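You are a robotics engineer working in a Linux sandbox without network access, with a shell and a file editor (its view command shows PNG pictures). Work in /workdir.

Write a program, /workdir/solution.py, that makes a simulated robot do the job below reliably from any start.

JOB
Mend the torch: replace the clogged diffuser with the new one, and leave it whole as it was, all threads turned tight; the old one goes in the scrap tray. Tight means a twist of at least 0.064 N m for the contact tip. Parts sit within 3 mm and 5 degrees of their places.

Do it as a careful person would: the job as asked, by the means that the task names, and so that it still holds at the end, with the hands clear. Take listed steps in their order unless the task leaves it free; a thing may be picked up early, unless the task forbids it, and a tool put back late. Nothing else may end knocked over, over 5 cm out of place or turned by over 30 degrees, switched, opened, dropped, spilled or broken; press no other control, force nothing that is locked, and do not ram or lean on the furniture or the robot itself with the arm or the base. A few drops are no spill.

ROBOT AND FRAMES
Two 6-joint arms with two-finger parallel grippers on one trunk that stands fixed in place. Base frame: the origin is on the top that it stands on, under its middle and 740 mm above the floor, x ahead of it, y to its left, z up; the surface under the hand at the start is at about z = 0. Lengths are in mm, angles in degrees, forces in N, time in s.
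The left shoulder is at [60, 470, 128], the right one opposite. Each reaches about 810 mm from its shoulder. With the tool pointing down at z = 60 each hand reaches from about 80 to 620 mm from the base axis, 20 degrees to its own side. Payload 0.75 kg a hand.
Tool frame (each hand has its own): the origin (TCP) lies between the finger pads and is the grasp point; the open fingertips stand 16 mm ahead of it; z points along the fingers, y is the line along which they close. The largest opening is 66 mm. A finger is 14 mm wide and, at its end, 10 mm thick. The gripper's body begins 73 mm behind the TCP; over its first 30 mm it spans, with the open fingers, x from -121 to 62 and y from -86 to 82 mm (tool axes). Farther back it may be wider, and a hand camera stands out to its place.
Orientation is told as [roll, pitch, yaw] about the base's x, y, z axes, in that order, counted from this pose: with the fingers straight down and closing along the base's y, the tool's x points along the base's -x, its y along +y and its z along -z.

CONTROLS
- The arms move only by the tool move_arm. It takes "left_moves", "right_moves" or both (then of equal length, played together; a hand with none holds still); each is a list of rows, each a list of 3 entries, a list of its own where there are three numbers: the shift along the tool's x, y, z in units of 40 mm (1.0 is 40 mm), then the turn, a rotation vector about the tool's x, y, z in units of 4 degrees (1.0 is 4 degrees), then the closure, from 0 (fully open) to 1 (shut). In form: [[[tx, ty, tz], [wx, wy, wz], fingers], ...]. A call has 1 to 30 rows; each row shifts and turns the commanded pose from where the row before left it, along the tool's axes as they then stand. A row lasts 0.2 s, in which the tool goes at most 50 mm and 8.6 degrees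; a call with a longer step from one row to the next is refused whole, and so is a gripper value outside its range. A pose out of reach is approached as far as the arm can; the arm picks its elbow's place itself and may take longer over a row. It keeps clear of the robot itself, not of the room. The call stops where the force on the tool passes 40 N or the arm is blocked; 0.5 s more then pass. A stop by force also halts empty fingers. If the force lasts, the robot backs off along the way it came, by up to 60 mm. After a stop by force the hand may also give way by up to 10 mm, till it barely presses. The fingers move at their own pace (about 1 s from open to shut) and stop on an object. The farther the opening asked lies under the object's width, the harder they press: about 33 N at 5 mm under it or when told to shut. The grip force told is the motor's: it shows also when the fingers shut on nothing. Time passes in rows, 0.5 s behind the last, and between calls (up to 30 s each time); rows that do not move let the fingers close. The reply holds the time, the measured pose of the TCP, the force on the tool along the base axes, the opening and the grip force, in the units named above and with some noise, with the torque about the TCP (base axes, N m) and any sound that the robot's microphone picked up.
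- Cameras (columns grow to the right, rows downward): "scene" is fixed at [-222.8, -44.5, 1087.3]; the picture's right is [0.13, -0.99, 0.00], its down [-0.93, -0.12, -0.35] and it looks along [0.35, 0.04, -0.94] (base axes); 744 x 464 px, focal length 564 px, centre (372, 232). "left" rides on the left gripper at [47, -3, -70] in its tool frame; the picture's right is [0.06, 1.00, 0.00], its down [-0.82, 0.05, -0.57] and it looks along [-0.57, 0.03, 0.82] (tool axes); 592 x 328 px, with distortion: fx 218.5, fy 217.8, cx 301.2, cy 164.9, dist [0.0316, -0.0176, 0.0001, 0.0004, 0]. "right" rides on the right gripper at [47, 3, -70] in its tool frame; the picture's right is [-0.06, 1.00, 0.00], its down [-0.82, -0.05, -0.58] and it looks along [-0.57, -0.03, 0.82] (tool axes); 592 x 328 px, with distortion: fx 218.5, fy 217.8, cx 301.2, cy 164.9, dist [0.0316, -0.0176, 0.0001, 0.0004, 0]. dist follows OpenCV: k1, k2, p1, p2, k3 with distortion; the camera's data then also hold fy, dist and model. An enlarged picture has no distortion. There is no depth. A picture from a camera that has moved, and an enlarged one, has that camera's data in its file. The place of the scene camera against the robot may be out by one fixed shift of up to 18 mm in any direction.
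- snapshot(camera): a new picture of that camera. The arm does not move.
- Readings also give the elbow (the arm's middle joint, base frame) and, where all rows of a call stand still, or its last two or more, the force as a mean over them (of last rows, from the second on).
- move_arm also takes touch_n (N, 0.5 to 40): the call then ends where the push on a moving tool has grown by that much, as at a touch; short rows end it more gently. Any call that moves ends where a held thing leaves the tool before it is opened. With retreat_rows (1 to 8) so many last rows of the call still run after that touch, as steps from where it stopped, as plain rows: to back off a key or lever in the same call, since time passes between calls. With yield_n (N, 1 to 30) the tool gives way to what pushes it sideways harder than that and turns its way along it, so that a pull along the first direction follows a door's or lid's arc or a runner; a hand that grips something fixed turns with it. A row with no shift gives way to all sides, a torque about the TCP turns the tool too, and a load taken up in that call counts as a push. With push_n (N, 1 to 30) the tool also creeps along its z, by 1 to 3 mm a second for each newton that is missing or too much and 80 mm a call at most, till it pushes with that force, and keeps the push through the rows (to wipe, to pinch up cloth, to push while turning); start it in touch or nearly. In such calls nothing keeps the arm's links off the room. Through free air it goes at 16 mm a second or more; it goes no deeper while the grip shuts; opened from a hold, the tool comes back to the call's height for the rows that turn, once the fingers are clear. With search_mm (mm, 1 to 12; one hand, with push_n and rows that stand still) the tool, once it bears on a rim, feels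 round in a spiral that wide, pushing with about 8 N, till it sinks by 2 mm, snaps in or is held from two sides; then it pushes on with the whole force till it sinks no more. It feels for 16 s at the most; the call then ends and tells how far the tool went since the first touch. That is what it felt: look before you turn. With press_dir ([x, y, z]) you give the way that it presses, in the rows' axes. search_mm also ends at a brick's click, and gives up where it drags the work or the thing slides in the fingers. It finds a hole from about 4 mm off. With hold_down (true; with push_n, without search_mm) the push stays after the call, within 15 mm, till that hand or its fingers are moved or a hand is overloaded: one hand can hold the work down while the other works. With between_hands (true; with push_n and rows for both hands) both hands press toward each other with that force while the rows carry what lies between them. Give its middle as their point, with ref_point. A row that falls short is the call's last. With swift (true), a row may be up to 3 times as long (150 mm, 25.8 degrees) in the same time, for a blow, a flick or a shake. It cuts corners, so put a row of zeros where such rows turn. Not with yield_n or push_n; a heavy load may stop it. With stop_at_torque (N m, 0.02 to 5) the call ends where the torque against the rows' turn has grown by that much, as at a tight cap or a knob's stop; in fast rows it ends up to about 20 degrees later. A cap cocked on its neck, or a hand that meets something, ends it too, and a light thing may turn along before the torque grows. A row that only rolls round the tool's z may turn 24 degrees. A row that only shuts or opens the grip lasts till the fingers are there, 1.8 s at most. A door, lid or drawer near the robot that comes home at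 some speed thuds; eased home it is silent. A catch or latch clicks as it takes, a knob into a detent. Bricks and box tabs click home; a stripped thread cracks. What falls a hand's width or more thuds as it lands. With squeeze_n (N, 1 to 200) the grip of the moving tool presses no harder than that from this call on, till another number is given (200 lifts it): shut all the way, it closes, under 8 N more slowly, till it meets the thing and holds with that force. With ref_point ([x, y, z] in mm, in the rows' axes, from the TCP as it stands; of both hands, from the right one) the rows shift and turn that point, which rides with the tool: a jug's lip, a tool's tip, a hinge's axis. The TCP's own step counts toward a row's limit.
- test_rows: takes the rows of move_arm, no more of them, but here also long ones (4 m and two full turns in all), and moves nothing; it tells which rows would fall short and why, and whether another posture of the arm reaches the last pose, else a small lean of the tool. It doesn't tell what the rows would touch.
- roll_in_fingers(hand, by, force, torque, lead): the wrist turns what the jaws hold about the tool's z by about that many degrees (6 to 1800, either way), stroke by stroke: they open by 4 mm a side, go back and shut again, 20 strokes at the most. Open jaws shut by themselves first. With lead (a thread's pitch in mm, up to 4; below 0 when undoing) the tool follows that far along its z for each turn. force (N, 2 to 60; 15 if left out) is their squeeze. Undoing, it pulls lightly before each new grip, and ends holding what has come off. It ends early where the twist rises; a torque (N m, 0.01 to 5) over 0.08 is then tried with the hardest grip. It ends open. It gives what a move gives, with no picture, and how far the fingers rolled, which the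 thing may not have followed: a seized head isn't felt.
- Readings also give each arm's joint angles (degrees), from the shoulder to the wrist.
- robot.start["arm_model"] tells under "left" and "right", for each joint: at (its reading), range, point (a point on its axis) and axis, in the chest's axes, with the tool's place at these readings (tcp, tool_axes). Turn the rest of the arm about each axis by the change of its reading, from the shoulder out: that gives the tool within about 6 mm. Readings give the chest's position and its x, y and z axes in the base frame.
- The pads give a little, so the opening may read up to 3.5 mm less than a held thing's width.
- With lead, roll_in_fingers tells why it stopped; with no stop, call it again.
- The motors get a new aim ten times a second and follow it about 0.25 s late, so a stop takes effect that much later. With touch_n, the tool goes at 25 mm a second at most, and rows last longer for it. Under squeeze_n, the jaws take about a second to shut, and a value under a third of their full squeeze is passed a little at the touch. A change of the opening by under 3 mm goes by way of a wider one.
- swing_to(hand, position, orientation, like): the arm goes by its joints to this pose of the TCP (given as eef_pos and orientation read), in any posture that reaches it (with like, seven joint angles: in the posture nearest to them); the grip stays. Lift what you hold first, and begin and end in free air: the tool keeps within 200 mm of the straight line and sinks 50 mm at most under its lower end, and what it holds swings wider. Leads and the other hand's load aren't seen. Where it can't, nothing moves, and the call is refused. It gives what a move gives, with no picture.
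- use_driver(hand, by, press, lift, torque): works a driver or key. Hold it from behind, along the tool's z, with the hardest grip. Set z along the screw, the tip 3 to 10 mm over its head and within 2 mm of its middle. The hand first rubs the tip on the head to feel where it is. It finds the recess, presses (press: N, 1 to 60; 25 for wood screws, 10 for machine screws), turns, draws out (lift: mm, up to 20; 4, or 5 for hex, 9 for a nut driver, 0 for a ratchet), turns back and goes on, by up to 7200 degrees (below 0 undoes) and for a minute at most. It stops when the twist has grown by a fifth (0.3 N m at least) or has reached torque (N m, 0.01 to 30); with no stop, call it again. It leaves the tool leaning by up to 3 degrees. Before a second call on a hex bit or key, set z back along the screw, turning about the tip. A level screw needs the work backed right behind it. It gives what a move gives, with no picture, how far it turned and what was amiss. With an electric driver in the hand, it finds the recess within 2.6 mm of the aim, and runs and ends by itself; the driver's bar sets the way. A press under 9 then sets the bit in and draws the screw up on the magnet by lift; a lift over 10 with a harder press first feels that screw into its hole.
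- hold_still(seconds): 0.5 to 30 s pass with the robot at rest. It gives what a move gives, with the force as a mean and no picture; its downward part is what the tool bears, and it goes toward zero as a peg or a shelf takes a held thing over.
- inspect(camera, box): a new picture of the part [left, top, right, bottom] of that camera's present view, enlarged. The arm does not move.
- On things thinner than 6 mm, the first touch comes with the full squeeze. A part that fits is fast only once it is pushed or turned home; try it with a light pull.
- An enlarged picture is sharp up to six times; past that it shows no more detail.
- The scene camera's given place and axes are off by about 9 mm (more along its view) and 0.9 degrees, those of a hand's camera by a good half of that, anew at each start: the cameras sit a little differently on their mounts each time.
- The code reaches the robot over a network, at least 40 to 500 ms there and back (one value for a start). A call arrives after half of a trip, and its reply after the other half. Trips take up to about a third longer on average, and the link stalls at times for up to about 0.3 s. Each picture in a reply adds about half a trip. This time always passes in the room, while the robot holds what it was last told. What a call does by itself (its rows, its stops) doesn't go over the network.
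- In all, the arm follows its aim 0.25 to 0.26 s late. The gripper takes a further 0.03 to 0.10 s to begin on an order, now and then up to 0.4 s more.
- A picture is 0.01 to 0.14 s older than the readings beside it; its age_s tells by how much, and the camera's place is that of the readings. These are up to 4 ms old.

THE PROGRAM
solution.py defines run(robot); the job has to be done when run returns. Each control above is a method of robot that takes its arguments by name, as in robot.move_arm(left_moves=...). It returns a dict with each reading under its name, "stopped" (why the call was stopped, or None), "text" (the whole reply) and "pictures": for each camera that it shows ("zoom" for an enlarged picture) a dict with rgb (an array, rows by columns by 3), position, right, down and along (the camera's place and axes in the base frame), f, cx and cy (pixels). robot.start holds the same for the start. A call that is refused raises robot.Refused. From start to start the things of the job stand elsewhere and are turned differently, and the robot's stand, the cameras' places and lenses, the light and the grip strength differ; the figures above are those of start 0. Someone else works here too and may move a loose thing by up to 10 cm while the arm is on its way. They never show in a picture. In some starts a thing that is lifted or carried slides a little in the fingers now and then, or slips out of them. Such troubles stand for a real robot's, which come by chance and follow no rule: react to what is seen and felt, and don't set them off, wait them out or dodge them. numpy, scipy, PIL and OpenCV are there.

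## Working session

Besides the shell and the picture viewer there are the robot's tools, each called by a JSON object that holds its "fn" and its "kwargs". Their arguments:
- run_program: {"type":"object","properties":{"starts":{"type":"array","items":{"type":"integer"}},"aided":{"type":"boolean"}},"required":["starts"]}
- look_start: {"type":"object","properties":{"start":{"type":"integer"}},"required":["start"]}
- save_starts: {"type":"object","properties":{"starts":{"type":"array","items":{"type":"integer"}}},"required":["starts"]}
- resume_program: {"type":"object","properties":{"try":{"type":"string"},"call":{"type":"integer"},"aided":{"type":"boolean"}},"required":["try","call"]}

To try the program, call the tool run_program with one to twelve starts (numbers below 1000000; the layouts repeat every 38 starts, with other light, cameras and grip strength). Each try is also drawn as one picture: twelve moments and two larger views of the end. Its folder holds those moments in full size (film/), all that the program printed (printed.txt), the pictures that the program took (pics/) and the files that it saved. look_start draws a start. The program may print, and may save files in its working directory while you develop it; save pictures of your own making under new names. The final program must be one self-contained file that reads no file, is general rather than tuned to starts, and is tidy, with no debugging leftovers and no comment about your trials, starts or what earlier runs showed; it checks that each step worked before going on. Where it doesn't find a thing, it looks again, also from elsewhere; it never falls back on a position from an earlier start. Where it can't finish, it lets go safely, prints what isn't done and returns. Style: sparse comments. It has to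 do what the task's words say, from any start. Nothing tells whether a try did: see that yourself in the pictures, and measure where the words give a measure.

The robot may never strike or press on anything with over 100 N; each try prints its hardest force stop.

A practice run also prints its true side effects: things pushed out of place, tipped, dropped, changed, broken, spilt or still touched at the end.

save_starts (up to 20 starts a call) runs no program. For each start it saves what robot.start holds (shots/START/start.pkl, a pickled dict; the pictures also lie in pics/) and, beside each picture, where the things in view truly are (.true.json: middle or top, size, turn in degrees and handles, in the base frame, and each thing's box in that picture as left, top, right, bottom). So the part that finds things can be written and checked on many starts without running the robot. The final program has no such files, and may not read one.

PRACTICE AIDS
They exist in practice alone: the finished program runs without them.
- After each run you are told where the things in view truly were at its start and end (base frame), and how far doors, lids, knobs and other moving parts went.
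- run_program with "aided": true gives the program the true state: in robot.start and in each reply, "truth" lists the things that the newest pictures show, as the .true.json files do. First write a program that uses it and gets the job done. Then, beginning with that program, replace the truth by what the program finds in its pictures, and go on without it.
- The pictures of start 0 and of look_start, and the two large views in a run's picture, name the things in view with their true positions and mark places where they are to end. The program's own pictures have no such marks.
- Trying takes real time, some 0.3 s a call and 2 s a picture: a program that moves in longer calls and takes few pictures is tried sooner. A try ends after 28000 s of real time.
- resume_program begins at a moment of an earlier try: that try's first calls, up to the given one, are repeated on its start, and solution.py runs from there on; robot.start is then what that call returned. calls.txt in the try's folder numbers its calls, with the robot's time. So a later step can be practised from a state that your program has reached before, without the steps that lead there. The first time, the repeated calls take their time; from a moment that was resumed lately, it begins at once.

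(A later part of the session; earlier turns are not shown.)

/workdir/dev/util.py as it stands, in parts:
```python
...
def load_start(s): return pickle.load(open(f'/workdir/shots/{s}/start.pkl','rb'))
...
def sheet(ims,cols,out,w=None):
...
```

```bash
cd /workdir && for f in dev/e3.py dev/e4.py dev/e5.py dev/e2.py dev/dbg.py dev/runexp.py dev/build.sh dev/offline.py dev/show.py dev/util.py dev/out.sh dev/k.py; do echo "=== $f"; cat $f; done
```

```text
=== dev/e3.py
def exp(robot):
    TR = {t['name']: t for t in robot.start['truth'] if 'centre' in t}; T = TR['steel gas nozzle']
    c = np.array(T['centre']) * [1,1,0]; place = frame(turn(-T['yaw']*DEG*Z), c)
    A = Hand(robot, 'left' if T['yaw'] < 0 else 'right'); s = A.side
    B = Hand(robot, 'right' if T['yaw'] < 0 else 'left')
    yaw = A.bearing(c); yb = B.bearing(c)
    parts = {'nozzle','diffuser','tip'}
    def look(h, **k):
        e = h.pose(); ok = h.sight(torch_shape(parts), place, **k); v, sh, fit = h.debug
        print('  sight', ok, '%.2f %d' % (fit.match, fit.count), h.pose()[:3,3]-e[:3,3], truth(robot.last, ('con','clo','new')))
        overlay(v, sh, fit, 'o%03d.png' % len(robot.log))
    def close_up(h, p, r=25):
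        h.picture(apply(inv(h.pose()), np.array(p) + r * np.vstack([np.eye(3), -np.eye(3)])), 2); print('closeup', len(robot.log)); v = View(list(robot.last['pictures'].values())[0]); h.cover_fingers(v); robot.items.append((len(robot.log), v, h.corrected(v.T @ inv(h.told_mount)) @ h.mount, place, set(parts), {k.held: k.pose() @ k.grip for k in (A, B) if k.held}, h.held, h.mount, h.grip))
    for h in (A, B):
        h.move(pointing_down([200, -300*h.side, 300], 50*h.side*DEG)); print('calib', h.calibrate(), h.mount[:3,3])
    A.move(pointing_down(c + [0, -140*s, 290], yaw)); look(A, search=True)
    A.move(pointing_down(c + [0, -60*s, 270], yaw)); look(A)
    G1 = pointing_down(c + [0,0,235], yaw); A.open_to(45); A.move(G1); look(A); A.settle(G1)
    G2 = pointing_down(c + [0,0,178], yaw); A.move(G2); A.settle(G2); look(A); st('at', A)
    A.shut(); st('shut', A)
    A.held = 'nozzle'; A.grip = inv(A.pose()) @ frame(p=c + [0,0,125]); parts.remove('nozzle')
    A.nudge(np.array([0,0,95.]), speed=10); st('up', A)
    P = np.array([150, -230*s, 270]); A.move(pointing_down(P, A.bearing(P))); P[2] = 70
    close_up(A, apply(A.pose(), [0,0,20]), 40)
    G3 = pointing_down(P, A.bearing(P)); A.move(G3); A.settle(G3); st('low', A)
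    A.nudge(np.array([0,0,-30.]), speed=3, touch_n=4); st('touch', A)
    A.open_to(45); A.held = None
    A.nudge(np.array([0,0,190.]))
    B.move(pointing_down(c + [0, 140*s, 290], yb)); look(B, search=True)
    side = pointing_down(c + [0, 90*s, 165], yb, 35*DEG)
    B.move(side); look(B); close_up(B, c + [0,0,165], 40)
    B.move(pointing_down(c + [0, 260*s, 270], yb))
    G1 = pointing_down(c + [0,0,230], yaw); A.open_to(24); A.move(G1); look(A); A.settle(G1); st('above', A)
    A.roll(-60*DEG); look(A)
    for i in range(20):
        G2 = pointing_down(c + [0,0,188 + i/3], yaw - 60*DEG); A.settle(G2, 1.0, 2.0)
        A.shut()
        A.roll(120*DEG, rest=1); z0 = A.pose()[2,3]
        A.nudge(np.array([0,0,14.]), speed=5, rest=2); st('pulled %.1f' % (A.pose()[2,3] - z0), A)
        if A.pose()[2,3] - z0 > 5: break
        A.nudge(np.array([0,0,-14.])); A.open_to(24); A.roll(-120*DEG)
    A.held = 'tip'; A.grip = inv(A.pose()) @ frame(p=c + [0,0,163 + A.pose()[2,3] - z0]); parts.remove('tip')
    A.nudge(np.array([0,0,35.]), speed=10); A.roll(-60*DEG); look(A); close_up(A, c + [0,0,190], 35)
    B.move(pointing_down(c + [0, 160*s, 185], yb, 35*DEG)); look(B); close_up(B, c + [0,0,200], 45)
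    B.move(pointing_down(c + [0, 260*s, 270], yb))
    A.move(pointing_down(c + [30, -250*s, 250], yaw)); close_up(A, apply(A.pose(), [0,0,8]), 25)
    G1 = pointing_down(c + [0,0,205], yb); B.open_to(36); B.move(shifted(G1, 40*Z)); look(B); B.move(G1); look(B); close_up(B, c + [0,0,156], 20)
    G2 = pointing_down(c + [0,0,167], yb); B.move(G2); B.settle(G2); look(B); st('at', B)
    B.shut(20); st('shut', B); B.held = 'diffuser'; B.grip = inv(B.pose()) @ frame(p=c + [0,0,145]); parts.remove('diffuser')
    B.nudge(np.array([0,0,50.]), speed=8); st('up', B); look(B); close_up(B, c + [0,0,170], 35)
    P = np.array(TR['scrap tray']['centre']) * [1,1,0]; G3 = pointing_down(P + [0,0,200], B.bearing(P)); B.move(G3); close_up(B, apply(B.pose(), [0,0,8]), 20)
    B.move(shifted(G3, -160*Z)); B.settle(shifted(G3, -160*Z)); B.nudge(np.array([0,0,-12.]), speed=3); st('touch', B); B.open_to(36); B.held = None
    B.nudge(np.array([0,0,200.])); print(truth(robot.snapshot(camera=B.name)))
    B.move(side); look(B); close_up(B, c + [0,0,145], 30)
    B.move(pointing_down(c + [0, 0, 205], yb)); look(B); close_up(B, c + [0,0,150], 20)
    B.move(pointing_down(c + [0, -35*s, 205], yb)); close_up(B, c + [0,0,155], 15)
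    st('end', B)
=== dev/e4.py
def exp(robot):
    TR = {t['name']: t for t in robot.start['truth'] if 'centre' in t}; T = TR['steel gas nozzle']
    c = np.array(T['centre']) * [1,1,0]; place = frame(turn(-T['yaw']*DEG*Z), c)
    A = Hand(robot, 'left' if T['yaw'] < 0 else 'right'); s = A.side
    B = Hand(robot, 'right' if T['yaw'] < 0 else 'left')
    yaw = A.bearing(c); yb = B.bearing(c)
    parts = {'nozzle','diffuser','tip'}
    def look(h, **k):
        e = h.pose(); ok = h.sight(torch_shape(parts), place, **k); v, sh, fit = h.debug
        print('  sight', ok, '%.2f %d' % (fit.match, fit.count), h.pose()[:3,3]-e[:3,3], truth(robot.last, ('con','new')) if len(robot.log) > 150 else '')
        overlay(v, sh, fit, 'o%03d.png' % len(robot.log))
    def close_up(h, p, r=25):
        h.picture(apply(inv(h.pose()), np.array(p) + r * np.vstack([np.eye(3), -np.eye(3)])), 2); print('closeup', len(robot.log))
    for h in (A, B):
        h.move(pointing_down([200, -300*h.side, 300], 50*h.side*DEG)); print('calib', h.calibrate(), h.mount[:3,3])
    A.move(pointing_down(c + [0, -140*s, 290], yaw)); look(A, search=True)
    A.move(pointing_down(c + [0, -60*s, 270], yaw)); look(A)
    G1 = pointing_down(c + [0,0,235], yaw); A.open_to(45); A.move(G1); look(A); A.settle(G1)
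    G2 = pointing_down(c + [0,0,178], yaw); A.move(G2); A.settle(G2); look(A); st('at', A)
    A.shut(); st('shut', A)
    A.held = 'nozzle'; A.grip = inv(A.pose()) @ frame(p=c + [0,0,125]); parts.remove('nozzle')
    A.nudge(np.array([0,0,95.]), speed=10); st('up', A)
    P = np.array([150, -230*s, 270]); A.move(pointing_down(P, A.bearing(P))); P[2] = 70
    close_up(A, apply(A.pose(), [0,0,20]), 40)
    G3 = pointing_down(P, A.bearing(P)); A.move(G3); A.settle(G3); st('low', A)
    A.nudge(np.array([0,0,-30.]), speed=3, touch_n=4); st('touch', A)
    A.open_to(45); A.held = None
    A.nudge(np.array([0,0,190.]))
    B.move(pointing_down(c + [0, 140*s, 290], yb)); look(B, search=True)
    side = pointing_down(c + [0, 90*s, 165], yb, 35*DEG)
    B.move(side); look(B); close_up(B, c + [0,0,165], 40)
    B.move(pointing_down(c + [0, 260*s, 270], yb))
    G1 = pointing_down(c + [0,0,230], yaw); A.open_to(24); A.move(G1); look(A); A.settle(G1); st('above', A)
    A.roll(-60*DEG); look(A)
    for i in range(20):
        G2 = pointing_down(c + [0,0,188 + i/3], yaw - 60*DEG); A.settle(G2, 1.2, 2.5)
        A.shut()
        A.roll(120*DEG, rest=1); z0 = A.pose()[2,3]
        A.nudge(np.array([0,0,10.]), speed=5, rest=2); st('pulled %.1f' % (A.pose()[2,3] - z0), A)
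        if A.pose()[2,3] - z0 > 3: break
        A.nudge(np.array([0,0,-10.])); A.open_to(24); A.roll(-120*DEG)
    A.held = 'tip'; A.grip = inv(A.pose()) @ frame(p=c + [0,0,163 + A.pose()[2,3] - z0]); parts.remove('tip')
    A.nudge(np.array([0,0,35.]), speed=10); A.roll(-60*DEG); look(A); close_up(A, c + [0,0,190], 35)
    B.move(pointing_down(c + [0, 160*s, 185], yb, 35*DEG)); look(B); close_up(B, c + [0,0,200], 45)
    B.move(pointing_down(c + [0, 260*s, 270], yb))
    A.move(pointing_down(c + [30, -250*s, 250], yaw)); close_up(A, apply(A.pose(), [0,0,8]), 25)
    G1 = pointing_down(c + [0,0,205], yb); B.open_to(36); B.move(shifted(G1, 40*Z)); look(B); B.move(G1); look(B); close_up(B, c + [0,0,156], 20)
    G2 = pointing_down(c + [0,0,167], yb); B.move(G2); B.settle(G2); look(B); st('at', B)
    B.shut(20); st('shut', B); B.held = 'diffuser'; B.grip = inv(B.pose()) @ frame(p=c + [0,0,145]); parts.remove('diffuser')
    B.nudge(np.array([0,0,50.]), speed=8); st('up', B); look(B); close_up(B, c + [0,0,170], 35)
    P = np.array(TR['scrap tray']['centre']) * [1,1,0]; G3 = pointing_down(P + [0,0,200], B.bearing(P)); B.move(G3); close_up(B, apply(B.pose(), [0,0,8]), 20)
    B.move(shifted(G3, -160*Z)); B.settle(shifted(G3, -160*Z)); B.nudge(np.array([0,0,-12.]), speed=3); st('touch', B); B.open_to(36); B.held = None
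    B.nudge(np.array([0,0,200.])); print(truth(robot.snapshot(camera=B.name)))
    B.move(side); look(B); close_up(B, c + [0,0,145], 30)
    B.move(pointing_down(c + [0, 0, 205], yb)); look(B); close_up(B, c + [0,0,150], 20)
    B.move(pointing_down(c + [0, -35*s, 205], yb)); close_up(B, c + [0,0,155], 15)
    st('end', B)
    print('=== LIVE' if not REPLAY else '')
    def ov(h): overlay(*h.debug, 'o%03d.png' % len(robot.log))
    def foot(h): return (h.pose() @ h.grip)[:3,3]
    def sf(tag, h): st(tag + ' foot %s' % (foot(h) - c), h)
    def pick(h, name, P, yaw, z, opening):
        pl = frame(p=P); sh = add_part(Shape(), name); h.open_to(opening)
        h.move(pointing_down(P + [0,0,240], yaw))
        for up in (90, 35):
            h.move(pointing_down(pl[:3,3] + [0,0,z + up], yaw)); pl, m = h.spot(sh, pl); ov(h); print('spot', m, pl[:3,3]); pl = frame(p=pl[:3,3])
        G2 = pointing_down(pl[:3,3] + [0,0,z], yaw); h.move(G2); h.settle(G2); pl, m = h.spot(sh, pl); ov(h); print('spot', m, pl[:3,3], truth(robot.last)); st('at', h)
        h.shut(); h.take(name, frame(p=pl[:3,3])); st('shut', h); print(h.grip[:3,3], h.check_grip(), h.grip[:3,3], np.degrees(h.grip[:2,2])); ov(h)
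        h.nudge(np.array([0,0,240.]) - [0,0,z])
    def hover(h, mouth, yaw):
        h.move(h.holding_at(c + [0,0,mouth + 30], yaw)); look(h); print('grip', h.check_grip(), h.grip[:3,3], np.degrees(h.grip[:2,2])); ov(h)
        h.move(h.holding_at(c + [0,0,mouth + 10], yaw)); look(h)
        print(h.settle(h.holding_at(c + [0,0,mouth + 4], yaw), 0.4, 2)); look(h); sf('hover', h)
    def down(h, n, name):
        for i in range(n):
            e = (c - foot(h)) * [1,1,0]
            h.nudge(0.5 * e - 3 * Z, rest=1); robot.inspect(camera=h.name, box=[240,90,360,210]); sf('down %s' % truth(robot.last, (name,)), h)
    P = np.array(TR['new diffuser']['centre']) * [1,1,0]
    B.move(pointing_down(c + [0, 100*s, 250], yb))
    pick(B, 'diffuser', P, B.bearing(P), 21, 40)
    hover(B, 167, yb); down(B, 9, 'new')
    B.open_to(36); B.held = None; B.nudge(60*Z); parts.add('diffuser'); look(B); B.move(pointing_down(c + [0, 260*s, 270], yb))
    hover(A, 167, yaw); down(A, 5, 'con')
=== dev/e5.py
def exp(robot):
    for n in ('left', 'right'):
        h = Hand(robot, n); s = h.side
        h.move(pointing_down([250, -260*s, 325], 50*s*DEG))
        h.move(pointing_down([130, -175*s, 320], 80*s*DEG)); h.play([], 2); print(h.calibrate(), h.mount[:3,3], h.reply[n + '_elbow'])
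        h.move(pointing_down([130, -125*s, 335], 85*s*DEG, 22*DEG)); h.play([], 2); print(h.calibrate(), h.mount[:3,3], h.reply[n + '_elbow'])
        h.move(pointing_down([250, -260*s, 325], 50*s*DEG)); h.play([], 2); print(h.calibrate(), h.mount[:3,3], h.reply[n + '_elbow'])
    robot.snapshot(camera='scene')
=== dev/e2.py
def exp(robot):
    def show(tag, r, pic=True):
        print('#%d'%len(robot.log), tag, r['t'], r['left_eef_pos'], 'j6', r['left_joint angles'][6], 'w', r['left_grip_width'], r['left_grasp_force'], 'tz', r['left_ft_torque'][2], (r['stopped'] or '')[:70], [e for e in extra(r) if not e.startswith('stopped')], truth(robot.inspect(camera='left', box=[240,90,360,210]), ('con',)) if pic else '')
    O = [0,0,0]
    def roll(deg, g, step=20): 
        n = max(1, math.ceil(abs(deg)/step)); return [[O, [0,0,deg/n/4], g]]*n
    op = 1-24/66
    r = robot.move_arm(left_moves=roll(-60, 1) + [[O,O,1]]); show('ccw', r)
    r = robot.move_arm(left_moves=[[[0,0,2/40],O,1]] + roll(120, 1, 10) + [[O,O,1]]); show('cw', r)
    r = robot.move_arm(left_moves=[[[0,0,-6/40],O,1]]*2 + [[O,O,1]]*2); show('pull', r)
    r = robot.move_arm(left_moves=[[[0,0,8/40],O,1]] + [[O,O,1]]); show('back', r)
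    for i in range(14):
        r = robot.move_arm(left_moves=[[O,O,op]] + roll(r['left_joint angles'][6] - 60, op)+[[O,O,op]])
        r = robot.move_arm(left_moves=[[O,O,1]]*2, squeeze_n=20)
        r = robot.move_arm(left_moves=roll(120, 1, 10), stop_at_torque=0.1); show('roll', r)
        if r['stopped'] or r['left_grip_width'] < 5: break
    r = robot.hold_still(seconds=2); show('hold', r)
    r = robot.move_arm(left_moves=[[O,O,1]]*2, squeeze_n=200)
    for i in range(16):
        r = robot.move_arm(left_moves=roll(1 if i < 8 else 3, 1) + [[O,O,1]]*6); show('more', r)
=== dev/dbg.py
import pickle
np.set_printoptions(precision=2, suppress=True, linewidth=200)
REPLAY = None
class Rec:
    def __init__(s, robot):
        s.robot = robot; s.start = robot.start; s.Refused = robot.Refused; s.log = []; s.tag = None; s.items = []; s.old = []
        if REPLAY:
            s.start, log = pickle.load(open('/workdir/runs/%s/log.pkl' % REPLAY[0], 'rb')); s.old = log[:REPLAY[1]]
    def __getattr__(s, name):
        def call(**kw):
            if name == 'test_rows' and False: return getattr(s.robot, name)(**kw)
            if len(s.log) < len(s.old):
                e = s.old[len(s.log)]; assert e[0] == name, (len(s.log), e[0], name); s.log.append(e); s.last = e[3]
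                if len(s.log) == len(s.old): print('=== LIVE')
                return e[3]
            r = getattr(s.robot, name)(**kw); s.log.append((name, kw, s.tag, r)); s.last = r; return r
        return call
    def save(s):
        pickle.dump((s.start, s.log), open('log.pkl', 'wb')); pickle.dump(s.items, open('items.pkl', 'wb'))
def truth(r, names=('new', 'con', 'ste', 'clo')):
    return [(t['name'][:3], t['centre'], t['tilt'], t['yaw']) for t in r.get('truth', []) if 'centre' in t and t['name'][:3] in names]
def extra(r):
    return [l[:90] for l in r['text'].split('\n') if not any(l.startswith(k) for k in ('left_','right_','chest','t:','left joints','right joints'))]
def st(tag, h):
    T = h.pose(); r = h.reply
    print('#%d' % len(h.robot.log), tag, 't', r['t'], T[:3,3], 'tilt', np.degrees(T[:2,2]), 'yaw %.1f' % math.degrees(heading(T)), 'sup %.1f' % h.support(), 'tz', r[h.name+'_ft_torque'][2], 'w', h.opening(), r[h.name+'_grasp_force'], extra(r) or '')
def overlay(view, shape, fit, name):
    im = cv2.convertScaleAbs(view.img, alpha=1.2); im[view.covered > 0] = im[view.covered > 0] // 2 + np.uint8([0, 0, 30])
    if fit is not None:
        for u in shape.project(view, fit.T)[2]:
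            if abs(u).max() < 2000: cv2.circle(im, (int(u[0]*16), int(u[1]*16)), 12, (255,255,0), -1, cv2.LINE_AA, 4)
    cv2.imwrite(name, im[..., ::-1])
=== dev/runexp.py
def run(robot):
    import sys, traceback
    robot = Rec(robot); out = sys.stdout; sys.stdout = open('out.txt', 'w')
    try: exp(robot)
    except Exception as e: traceback.print_exc(file=sys.stdout); out.write('EXC %r\n' % e)
    finally: robot.save(); sys.stdout.close(); sys.stdout = out
=== dev/build.sh
#!/bin/bash
cd /workdir
if [ -n "$1" ]; then cat src/*.py dev/dbg.py dev/runexp.py "$1" > solution.py; else cat src/*.py > solution.py; fi
if [ -n "$2" ]; then echo "REPLAY = ('$(basename $(ls -d runs/$2* | head -1))', $3)" >> solution.py; fi
cat src/*.py dev/dbg.py > dev/sol.py
python3 -m py_compile solution.py
=== dev/offline.py
import sys, os, glob, types
def offline(run, n=10**6, path='/workdir/solution.py', fn='exp'):
    d = sorted(glob.glob('/workdir/runs/' + run + '*'))[0]
    m = types.ModuleType('m'); sys.modules['m'] = m; exec(compile(open(path).read(), path, 'exec'), m.__dict__)
    m.REPLAY = (os.path.basename(d), n)
    class End(BaseException): pass
    class Fake:
        start = None
        class Refused(Exception): pass
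        def __getattr__(s, k): raise End()
    os.makedirs('/workdir/tmp', exist_ok=True); os.chdir('/workdir/tmp')
    r = m.Rec(Fake())
    try: getattr(m, fn)(r)
    except End: print('(log ended)')
    return m, r
if __name__ == '__main__': offline(sys.argv[1], int(sys.argv[2]) if len(sys.argv) > 2 else 10**6)
=== dev/show.py
import sys,glob; sys.path.insert(0,'/workdir/dev')
from util import *
# usage: show.py RUN|- cols width call|oNNN ...
run=sorted(glob.glob('/workdir/runs/*'))[-1] if sys.argv[1]=='-' else sorted(glob.glob('/workdir/runs/'+sys.argv[1]+'*'))[0]
start,log=pickle.load(open(run+'/log.pkl','rb'))
def get(a):
    if a.isdigit(): return list(log[int(a)-1][3]['pictures'].values())[0]['rgb']
    if a in start['pictures']: return start['pictures'][a]['rgb']
    return run+'/'+a+'.png'
sheet([get(a) for a in sys.argv[4:]],int(sys.argv[2]),'/workdir/pics/t.png',int(sys.argv[3]))
=== dev/util.py
import json, pickle, numpy as np, cv2
from PIL import Image
def load_start(s): return pickle.load(open(f'/workdir/shots/{s}/start.pkl','rb'))
def load_pic(path):
    d=json.load(open(path[:-4]+'.json'))
    for k in ('position','right','down','along','dist'):
        if k in d: d[k]=np.array(d[k],float)
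    d['rgb']=np.array(Image.open(path).convert('RGB'))
    return d
def proj(p,X):
    X=np.atleast_2d(X)-p['position']
    z=X@p['along']; x=X@p['right']/z; y=X@p['down']/z
    if 'dist' in p:
        k1,k2,p1,p2,k3=p['dist']; r2=x*x+y*y; g=1+k1*r2+k2*r2*r2
        x,y=x*g+2*p1*x*y+p2*(r2+2*x*x), y*g+p1*(r2+2*y*y)+2*p2*x*y
    return np.c_[p['cx']+p['f']*x,p['cy']+p.get('fy',p['f'])*y]
def sheet(ims,cols,out,w=None):
    ims=[np.asarray(Image.open(i).convert('RGB')) if isinstance(i,str) else i for i in ims]
    w=w or ims[0].shape[1]
    ims=[cv2.resize(i,(w,int(round(i.shape[0]*w/i.shape[1]))),interpolation=cv2.INTER_AREA) for i in ims]
    h=max(i.shape[0] for i in ims); rows=(len(ims)+cols-1)//cols
    W=np.zeros((rows*h,cols*w,3),np.uint8)
    for k,i in enumerate(ims): W[(k//cols)*h:(k//cols)*h+i.shape[0],(k%cols)*w:(k%cols+1)*w]=i
    Image.fromarray(W).save(out)
=== dev/out.sh
#!/bin/bash
# print the live part of the last run's prints
f=$(ls -d /workdir/runs/${1:-}* | tail -1)/out.txt; echo $f
if grep -q '=== LIVE' $f; then sed -n '/=== LIVE/,$p' $f; else cat $f; fi | cut -c1-${W:-230}
=== dev/k.py
import sys; sys.path.insert(0,'/workdir/dev')
from util import *; from eng import *; from lib0 import pose
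exec(open('/workdir/dev/kin.py').read())
def load_log(run):
    import glob
    return pickle.load(open(glob.glob('/workdir/runs/'+run+'*/log.pkl')[0],'rb'))
def rd(r,h):
    p,R=pose(r,h); return frame(R,p)
def qj(r,h): return np.radians(np.delete(r[h+'_joint angles'],2))
def jac(s,q):
    T=forward(s,q); J=[]
    for k in range(6):
        T2=forward(s,q+np.eye(6)[k]*1e-5); J.append(np.r_[(T2[:3,3]-T[:3,3])*1e-3,Rotation.from_matrix(T2[:3,:3]@T[:3,:3].T).as_rotvec()]/1e-5)
    return np.array(J).T
```

View /workdir/pics/t.png

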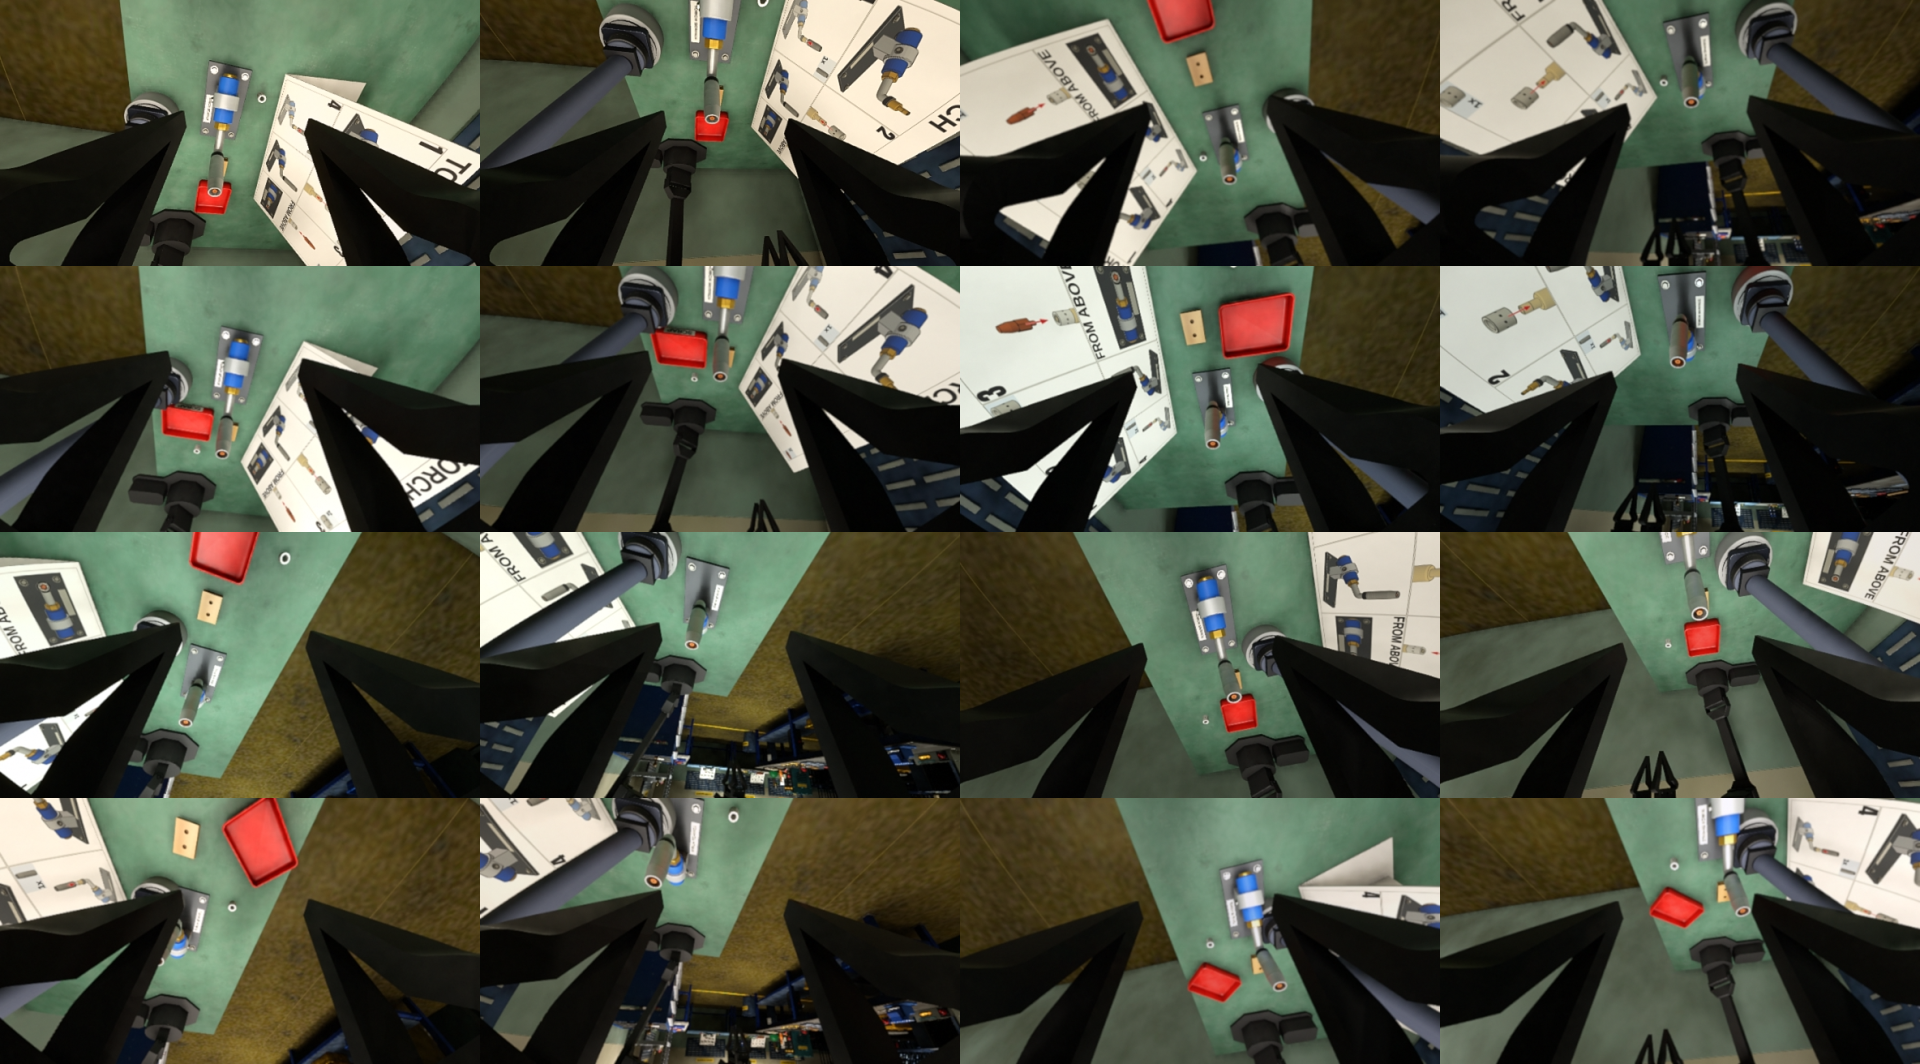

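```bash
cd /workdir && python3 -c "
import pickle
L=pickle.load(open('dev/layouts.pkl','rb'))
print(type(L))
for k in (L if isinstance(L,dict) else range(len(L))):
    print(k, {n[:8]:v for n,v in L[k].items()} if isinstance(L[k],dict) else L[k])
" | cut -c1-260; cat shots/1/pics/000_scene.true.json | head -60; ls shots/1/pics
```

```text
<class 'dict'>
0 {'new diff': ([74.0, -202.0, 11.0], 156.0), 'contact ': ([145.0, -10.0, 179.0], -90.0), 'steel ga': ([145.0, -10.0, 163.0], -90.0), 'scrap tr': ([165.0, -270.0, 15.0], -90.0), 'leaflet': ([426.0, -57.0, 133.0], -78.0), 'tip bloc': ([165.0, -140.0, 8.0], -90.
1 {'steel ga': ([145.0, -10.0, 163.0], -90.0), 'leaflet': ([378.0, -52.0, 133.0], -84.0), 'scrap tr': ([165.0, -270.0, 15.0], -90.0), 'tip bloc': ([165.0, -140.0, 8.0], -90.0)}
2 {'new diff': ([94.0, -147.0, 11.0], 114.0), 'steel ga': ([145.0, -10.0, 163.0], -90.0), 'scrap tr': ([165.0, -270.0, 15.0], -90.0)}
3 {'new diff': ([109.0, -104.0, 11.0], -127.0), 'steel ga': ([145.0, -10.0, 163.0], -90.0), 'scrap tr': ([165.0, -270.0, 15.0], -90.0), 'tip bloc': ([165.0, -140.0, 8.0], -90.0), 'leaflet': ([412.0, 10.0, 133.0], -98.0)}
4 {'new diff': ([85.0, -76.0, 11.0], -58.0), 'steel ga': ([145.0, -10.0, 163.0], -90.0), 'scrap tr': ([165.0, -270.0, 15.0], -90.0), 'tip bloc': ([165.0, -140.0, 8.0], -90.0)}
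5 {'new diff': ([192.0, 221.0, 11.0], 175.0), 'steel ga': ([105.0, -40.0, 163.0], 90.0), 'scrap tr': ([85.0, 220.0, 15.0], 90.0)}
6 {'new diff': ([47.0, -165.0, 11.0], -135.0), 'steel ga': ([145.0, -10.0, 163.0], -90.0), 'scrap tr': ([165.0, -270.0, 15.0], -90.0), 'tip bloc': ([165.0, -140.0, 8.0], -90.0)}
7 {'new diff': ([156.0, 76.0, 11.0], 148.0), 'steel ga': ([105.0, -40.0, 163.0], 90.0), 'scrap tr': ([85.0, 220.0, 15.0], 90.0), 'tip bloc': ([85.0, 90.0, 8.0], 90.0)}
8 {'new diff': ([14.0, -104.0, 11.0], 113.0), 'steel ga': ([145.0, -10.0, 163.0], -90.0), 'scrap tr': ([165.0, -270.0, 15.0], -90.0)}
9 {'new diff': ([25.0, -229.0, 11.0], 125.0), 'steel ga': ([145.0, -10.0, 163.0], -90.0), 'scrap tr': ([165.0, -270.0, 15.0], -90.0), 'tip bloc': ([165.0, -140.0, 8.0], -90.0)}
10 {'new diff': ([206.0, 150.0, 11.0], -100.0), 'steel ga': ([55.0, 10.0, 163.0], 90.0)}
11 {'new diff': ([246.0, -34.0, 11.0], -146.0), 'contact ': ([105.0, -40.0, 179.0], 90.0), 'steel ga': ([105.0, -40.0, 163.0], 90.0), 'tip bloc': ([85.0, 90.0, 8.0], 90.0)}
12 {'new diff': ([49.0, -88.0, 11.0], -75.0), 'steel ga': ([145.0, -10.0, 163.0], -90.0), 'scrap tr': ([165.0, -270.0, 15.0], -90.0), 'tip bloc': ([165.0, -140.0, 8.0], -90.0)}
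13 {'new diff': ([106.0, -137.0, 11.0], 40.0), 'contact ': ([145.0, -10.0, 179.0], -90.0), 'steel ga': ([145.0, -10.0, 163.0], -90.0), 'scrap tr': ([165.0, -270.0, 15.0], -90.0), 'tip bloc': ([165.0, -140.0, 8.0], -90.0)}
14 {'new diff': ([139.0, 12.0, 11.0], -25.0), 'steel ga': ([55.0, 10.0, 163.0], 90.0), 'scrap tr': ([35.0, 270.0, 15.0], 90.0)}
15 {'steel ga': ([145.0, -10.0, 163.0], -90.0), 'scrap tr': ([165.0, -270.0, 15.0], -90.0), 'tip bloc': ([165.0, -140.0, 8.0], -90.0), 'leaflet': ([417.0, 117.0, 133.0], -74.0)}
16 {'new diff': ([135.0, 42.0, 11.0], 131.0), 'steel ga': ([55.0, -40.0, 163.0], 90.0), 'scrap tr': ([35.0, 220.0, 15.0], 90.0), 'tip bloc': ([35.0, 90.0, 8.0], 90.0)}
17 {'new diff': ([29.0, -205.0, 11.0], 69.0), 'steel ga': ([145.0, -10.0, 163.0], -90.0), 'scrap tr': ([165.0, -270.0, 15.0], -90.0), 'tip bloc': ([165.0, -140.0, 8.0], -90.0), 'leaflet': ([400.0, 3.0, 133.0], -85.0)}
18 {'new diff': ([201.0, -28.0, 11.0], -67.0), 'steel ga': ([55.0, -40.0, 163.0], 90.0)}
19 {'new diff': ([117.0, -84.0, 11.0], -175.0), 'contact ': ([145.0, -10.0, 179.0], -90.0), 'steel ga': ([145.0, -10.0, 163.0], -90.0), 'scrap tr': ([165.0, -270.0, 15.0], -90.0), 'tip bloc': ([165.0, -140.0, 8.0], -90.0), 'leaflet': ([425.0, -22.0, 133.0], -1
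20 {'new diff': ([183.0, 1.0, 11.0], -46.0), 'steel ga': ([105.0, -40.0, 163.0], 90.0), 'tip bloc': ([85.0, 90.0, 8.0], 90.0)}
21 {'new diff': ([99.0, -141.0, 11.0], -98.0), 'steel ga': ([145.0, -10.0, 163.0], -90.0), 'scrap tr': ([165.0, -270.0, 15.0], -90.0), 'leaflet': ([374.0, -28.0, 133.0], -100.0), 'tip bloc': ([165.0, -140.0, 8.0], -90.0)}
22 {'new diff': ([158.0, 31.0, 11.0], -102.0), 'steel ga': ([55.0, -40.0, 163.0], 90.0), 'scrap tr': ([35.0, 220.0, 15.0], 90.0), 'tip bloc': ([35.0, 90.0, 8.0], 90.0)}
23 {'new diff': ([189.0, 57.0, 11.0], 165.0), 'steel ga': ([55.0, 10.0, 163.0], 90.0), 'scrap tr': ([35.0, 270.0, 15.0], 90.0)}
24 {'new diff': ([79.0, -231.0, 11.0], -155.0), 'steel ga': ([145.0, -10.0, 163.0], -90.0), 'leaflet': ([346.0, -74.0, 133.0], -97.0), 'tip bloc': ([165.0, -140.0, 8.0], -90.0)}
25 {'new diff': ([7.0, -141.0, 11.0], 46.0), 'steel ga': ([145.0, -10.0, 163.0], -90.0), 'scrap tr': ([165.0, -270.0, 15.0], -90.0), 'tip bloc': ([165.0, -140.0, 8.0], -90.0)}
26 {'new diff': ([156.0, 32.0, 11.0], 97.0), 'steel ga': ([55.0, 10.0, 163.0], 90.0), 'scrap tr': ([173.0, 174.0, 15.0], 137.0)}
27 {'new diff': ([25.0, -96.0, 11.0], 73.0), 'steel ga': ([145.0, -10.0, 163.0], -90.0), 'scrap tr': ([165.0, -270.0, 15.0], -90.0), 'tip bloc': ([165.0, -140.0, 8.0], -90.0)}
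28 {'new diff': ([-1.0, -102.0, 11.0], -47.0), 'steel ga': ([145.0, -10.0, 163.0], -90.0), 'scrap tr': ([165.0, -270.0, 15.0], -90.0), 'tip bloc': ([165.0, -140.0, 8.0], -90.0), 'leaflet': ([441.0, -70.0, 133.0], -107.0)}
29 {'new diff': ([244.0, 101.0, 11.0], 8.0), 'steel ga': ([105.0, -40.0, 163.0], 90.0), 'scrap tr': ([85.0, 220.0, 15.0], 90.0), 'tip bloc': ([85.0, 90.0, 8.0], 90.0)}
30 {'new diff': ([174.0, -16.0, 11.0], 117.0), 'steel ga': ([55.0, 10.0, 163.0], 90.0), 'scrap tr': ([35.0, 270.0, 15.0], 90.0)}
31 {'new diff': ([225.0, 66.0, 11.0], -94.0), 'steel ga': ([145.0, -10.0, 163.0], -90.0), 'leaflet': ([396.0, -137.0, 133.0], -105.0), 'tip bloc': ([165.0, -140.0, 8.0], -90.0), 'scrap tr': ([165.0, -270.0, 15.0], -90.0)}
32 {'new diff': ([164.0, -27.0, 11.0], 49.0), 'steel ga': ([55.0, 10.0, 163.0], 90.0), 'scrap tr': ([35.0, 270.0, 15.0], 90.0)}
33 {'new diff': ([109.0, -106.0, 11.0], 175.0), 'steel ga': ([145.0, -10.0, 163.0], -90.0), 'scrap tr': ([165.0, -270.0, 15.0], -90.0), 'tip bloc': ([165.0, -140.0, 8.0], -90.0)}
34 {'new diff': ([65.0, -258.0, 11.0], 153.0), 'steel ga': ([145.0, -10.0, 163.0], -90.0), 'scrap tr': ([165.0, -270.0, 15.0], -90.0), 'tip bloc': ([165.0, -140.0, 8.0], -90.0)}
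35 {'new diff': ([72.0, -228.0, 11.0], -29.0), 'steel ga': ([145.0, -10.0, 163.0], -90.0), 'scrap tr': ([165.0, -270.0, 15.0], -90.0), 'tip bloc': ([165.0, -140.0, 8.0], -90.0), 'leaflet': ([361.0, -19.0, 133.0], -85.0)}
36 {'new diff': ([141.0, 12.0, 11.0], 99.0), 'steel ga': ([55.0, 10.0, 163.0], 90.0)}
37 {'new diff': ([217.0, -32.0, 11.0], 163.0), 'contact ': ([105.0, -40.0, 179.0], 90.0), 'steel ga': ([105.0, -40.0, 163.0], 90.0), 'tip bloc': ([85.0, 90.0, 8.0], 90.0), 'scrap tr': ([85.0, 220.0, 15.0], 90.0)}
{"time_s": 0.0, "things": [{"name": "steel gas nozzle", "centre": [145.0, -10.0, 163.0], "size": [26.0, 26.0, 76.0], "yaw": -90.0, "tilt": 0, "foot_top_z": [125.0, 201.0], "box": [356, 239, 371, 275]}, {"name": "scrap tray", "top": [165.0, -270.0, 4.0], "size": [120.0, 90.0], "yaw": -90.0}, {"name": "leaflet", "centre": [378.0, -52.0, 133.0], "size": [420.0, 193.0, 265.0], "yaw": -84.0, "tilt": 0, "foot_top_z": [0.0, 265.0], "box": [352, 113, 560, 334]}, {"name": "scrap tray", "centre": [165.0, -270.0, 15.0], "size": [130.0, 100.0, 30.0], "yaw": -90.0, "tilt": 0, "foot_top_z": [0.0, 30.0], "box": [430, 337, 518, 421]}, {"name": "tip block", "centre": [165.0, -140.0, 8.0], "size": [60.0, 40.0, 16.0], "yaw": -90.0, "tilt": 0, "foot_top_z": [0.0, 16.0], "box": [401, 320, 437, 354]}]}000_left.json
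000_left.png
000_left.true.json
000_right.json
000_right.png
000_right.true.json
000_scene.json
000_scene.png
000_scene.true.json
```

```bash
cd /workdir && python3 -c "
import sys; sys.path.insert(0,'dev')
from util import *
sheet(['shots/%d/pics/000_scene.png'%s for s in (0,1,5,10,11,18,24,26,28,31,36,15)],3,'pics/t.png',640)
"
```

```text
(no output)
```

View /workdir/pics/t.png

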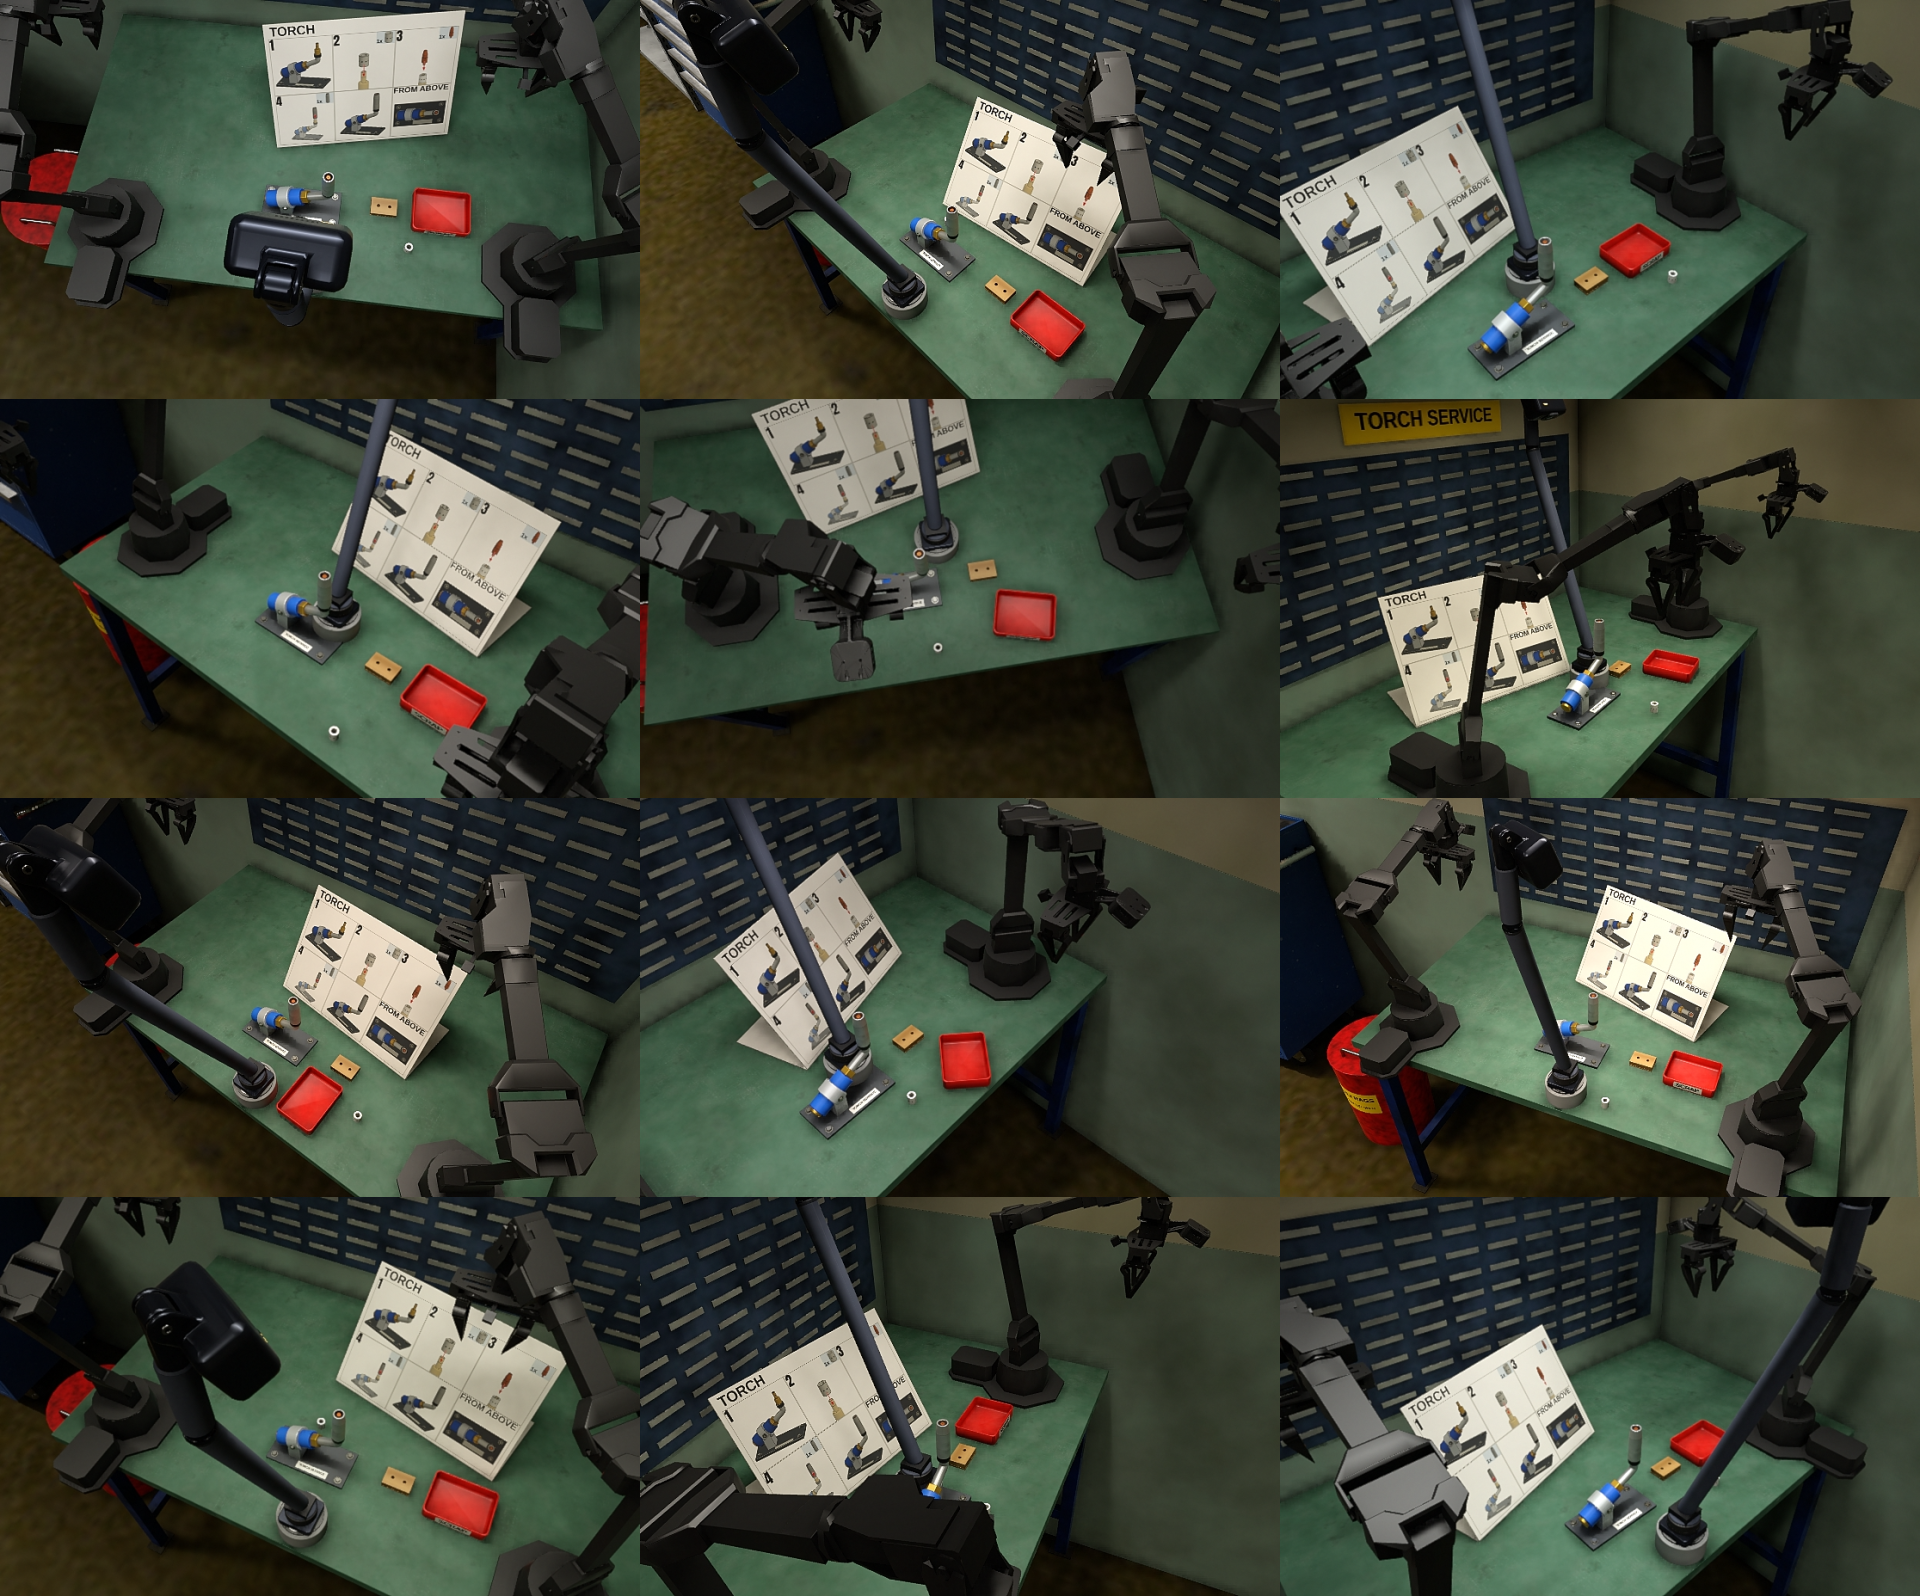

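```bash
cd /workdir && python3 - <<'E'
import sys; sys.path.insert(0,'dev')
from util import *
seen=set()
for s in range(38):
    r=load_start(s)
    k=(tuple(np.round(np.array(r['left_eef_pos'])/15)),tuple(np.round(np.array(r['right_eef_pos'])/15)))
    if s<14: print(s,r['left_eef_pos'],r['left_orientation'],r['left_elbow'][1],r['right_eef_pos'],r['right_orientation'],r['right_elbow'][1])
P=np.array([[load_start(s)[h+'_eef_pos'] for h in('left','right')] for s in range(38)]); print(P.min(0),P.max(0))
P=np.array([[load_start(s)[h+'_elbow'] for h in('left','right')] for s in range(38)]); print(P.min(0),P.max(0))
print(r['arm_model']['left'])
E
```

```text
0 [300.6, 469.9, 345.1] [0.1, 0.6, 0.1] 469.8 [286.3, -305.1, 349.6] [-0.5, 0.6, 0.1] -468.5
1 [300.8, 469.9, 344.3] [0.2, 0.7, 0.0] 466.6 [287.5, -205.0, 349.3] [-0.5, 0.4, 0.2] -409.1
2 [300.7, 470.5, 345.4] [0.2, 0.7, 0.1] 472.9 [320.2, -468.0, 350.1] [-0.1, 0.7, 0.1] -469.1
3 [301.1, 470.2, 345.0] [-0.1, 0.6, 0.0] 467.0 [303.2, -288.4, 349.7] [-0.4, 0.5, 0.1] -451.5
4 [300.5, 470.3, 324.4] [-0.1, 0.8, -0.1] 467.7 [297.3, -397.3, 350.8] [-0.2, 0.5, 0.0] -476.0
5 [300.0, 389.0, 349.7] [0.3, 0.7, -0.1] 477.4 [300.9, -470.1, 325.5] [-0.1, 0.6, 0.1] -471.1
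6 [300.4, 470.5, 345.9] [0.1, 0.7, -0.1] 469.9 [291.9, -300.5, 350.0] [-0.5, 0.4, 0.2] -463.0
7 [298.3, 191.4, 348.8] [0.7, 0.5, -0.1] 394.9 [300.5, -469.5, 325.2] [0.1, 0.6, 0.2] -469.8
8 [301.1, 470.5, 345.0] [0.0, 0.8, -0.1] 471.6 [325.8, -445.5, 349.9] [-0.2, 0.7, -0.1] -471.8
9 [300.9, 469.7, 346.1] [0.1, 0.6, 0.1] 468.4 [250.6, -380.3, 350.9] [-0.2, 0.5, 0.1] -496.8
10 [330.6, 438.3, 349.7] [0.2, 0.7, 0.0] 469.7 [300.9, -470.1, 324.9] [-0.1, 0.7, 0.1] -473.9
11 [301.2, 470.4, 344.4] [0.0, 0.6, -0.1] 471.2 [257.8, -129.3, 348.4] [-0.8, 0.5, 0.2] -352.5
12 [300.4, 469.6, 325.1] [0.1, 0.7, 0.0] 469.5 [267.2, -322.4, 380.6] [-0.4, 0.5, 0.1] -473.4
13 [300.7, 470.6, 325.3] [-0.1, 0.6, 0.1] 469.8 [253.4, -333.8, 379.5] [-0.4, 0.4, 0.0] -482.6
[[ 253.   140.4  324.4]
 [ 246.7 -470.6  324.8]] [[ 330.6  470.6  350.4]
 [ 325.8 -129.3  380.6]]
[[   0.9  366.7  408.6]
 [   4.4 -496.8  403. ]] [[ 130.2  490.3  435.6]
 [ 130.2 -352.5  435.8]]
{'at': [59.66, 11.66, 0.0, 50.82, -0.01, 118.4, 59.36], 'range': [[-175.0, 175.0], [-104.0, 70.0], [0.0, 0.0], [2.0, 178.0], [-175.0, 175.0], [-105.0, 126.0], [-175.0, 175.0]], 'point': [[60.0, 470.0, -48.0], [60.0, 470.0, 0.0], [60.0, 470.0, 0.0], [120.1, 367.3, 281.8], [209.7, 214.2, 374.2], [254.5, 137.7, 420.4], [253.7, 139.1, 315.7]], 'axis': [[0.0, 0.0, -1.0], [0.8631, 0.5051, 0.0], [0.0, 0.0, 0.0], [0.8631, 0.5051, 0.0], [-0.4479, 0.7654, -0.4621], [0.863, 0.5052, 0.0002], [0.0076, -0.0133, 0.9999]], 'slides': [False, False, False, False, False, False, False], 'tcp': [253.0, 140.4, 220.7], 'tool_axes': [[-1.0, 0.0043, 0.0069], [0.0044, 0.9999, 0.0133], [-0.0068, 0.0133, -0.9999]]}
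```

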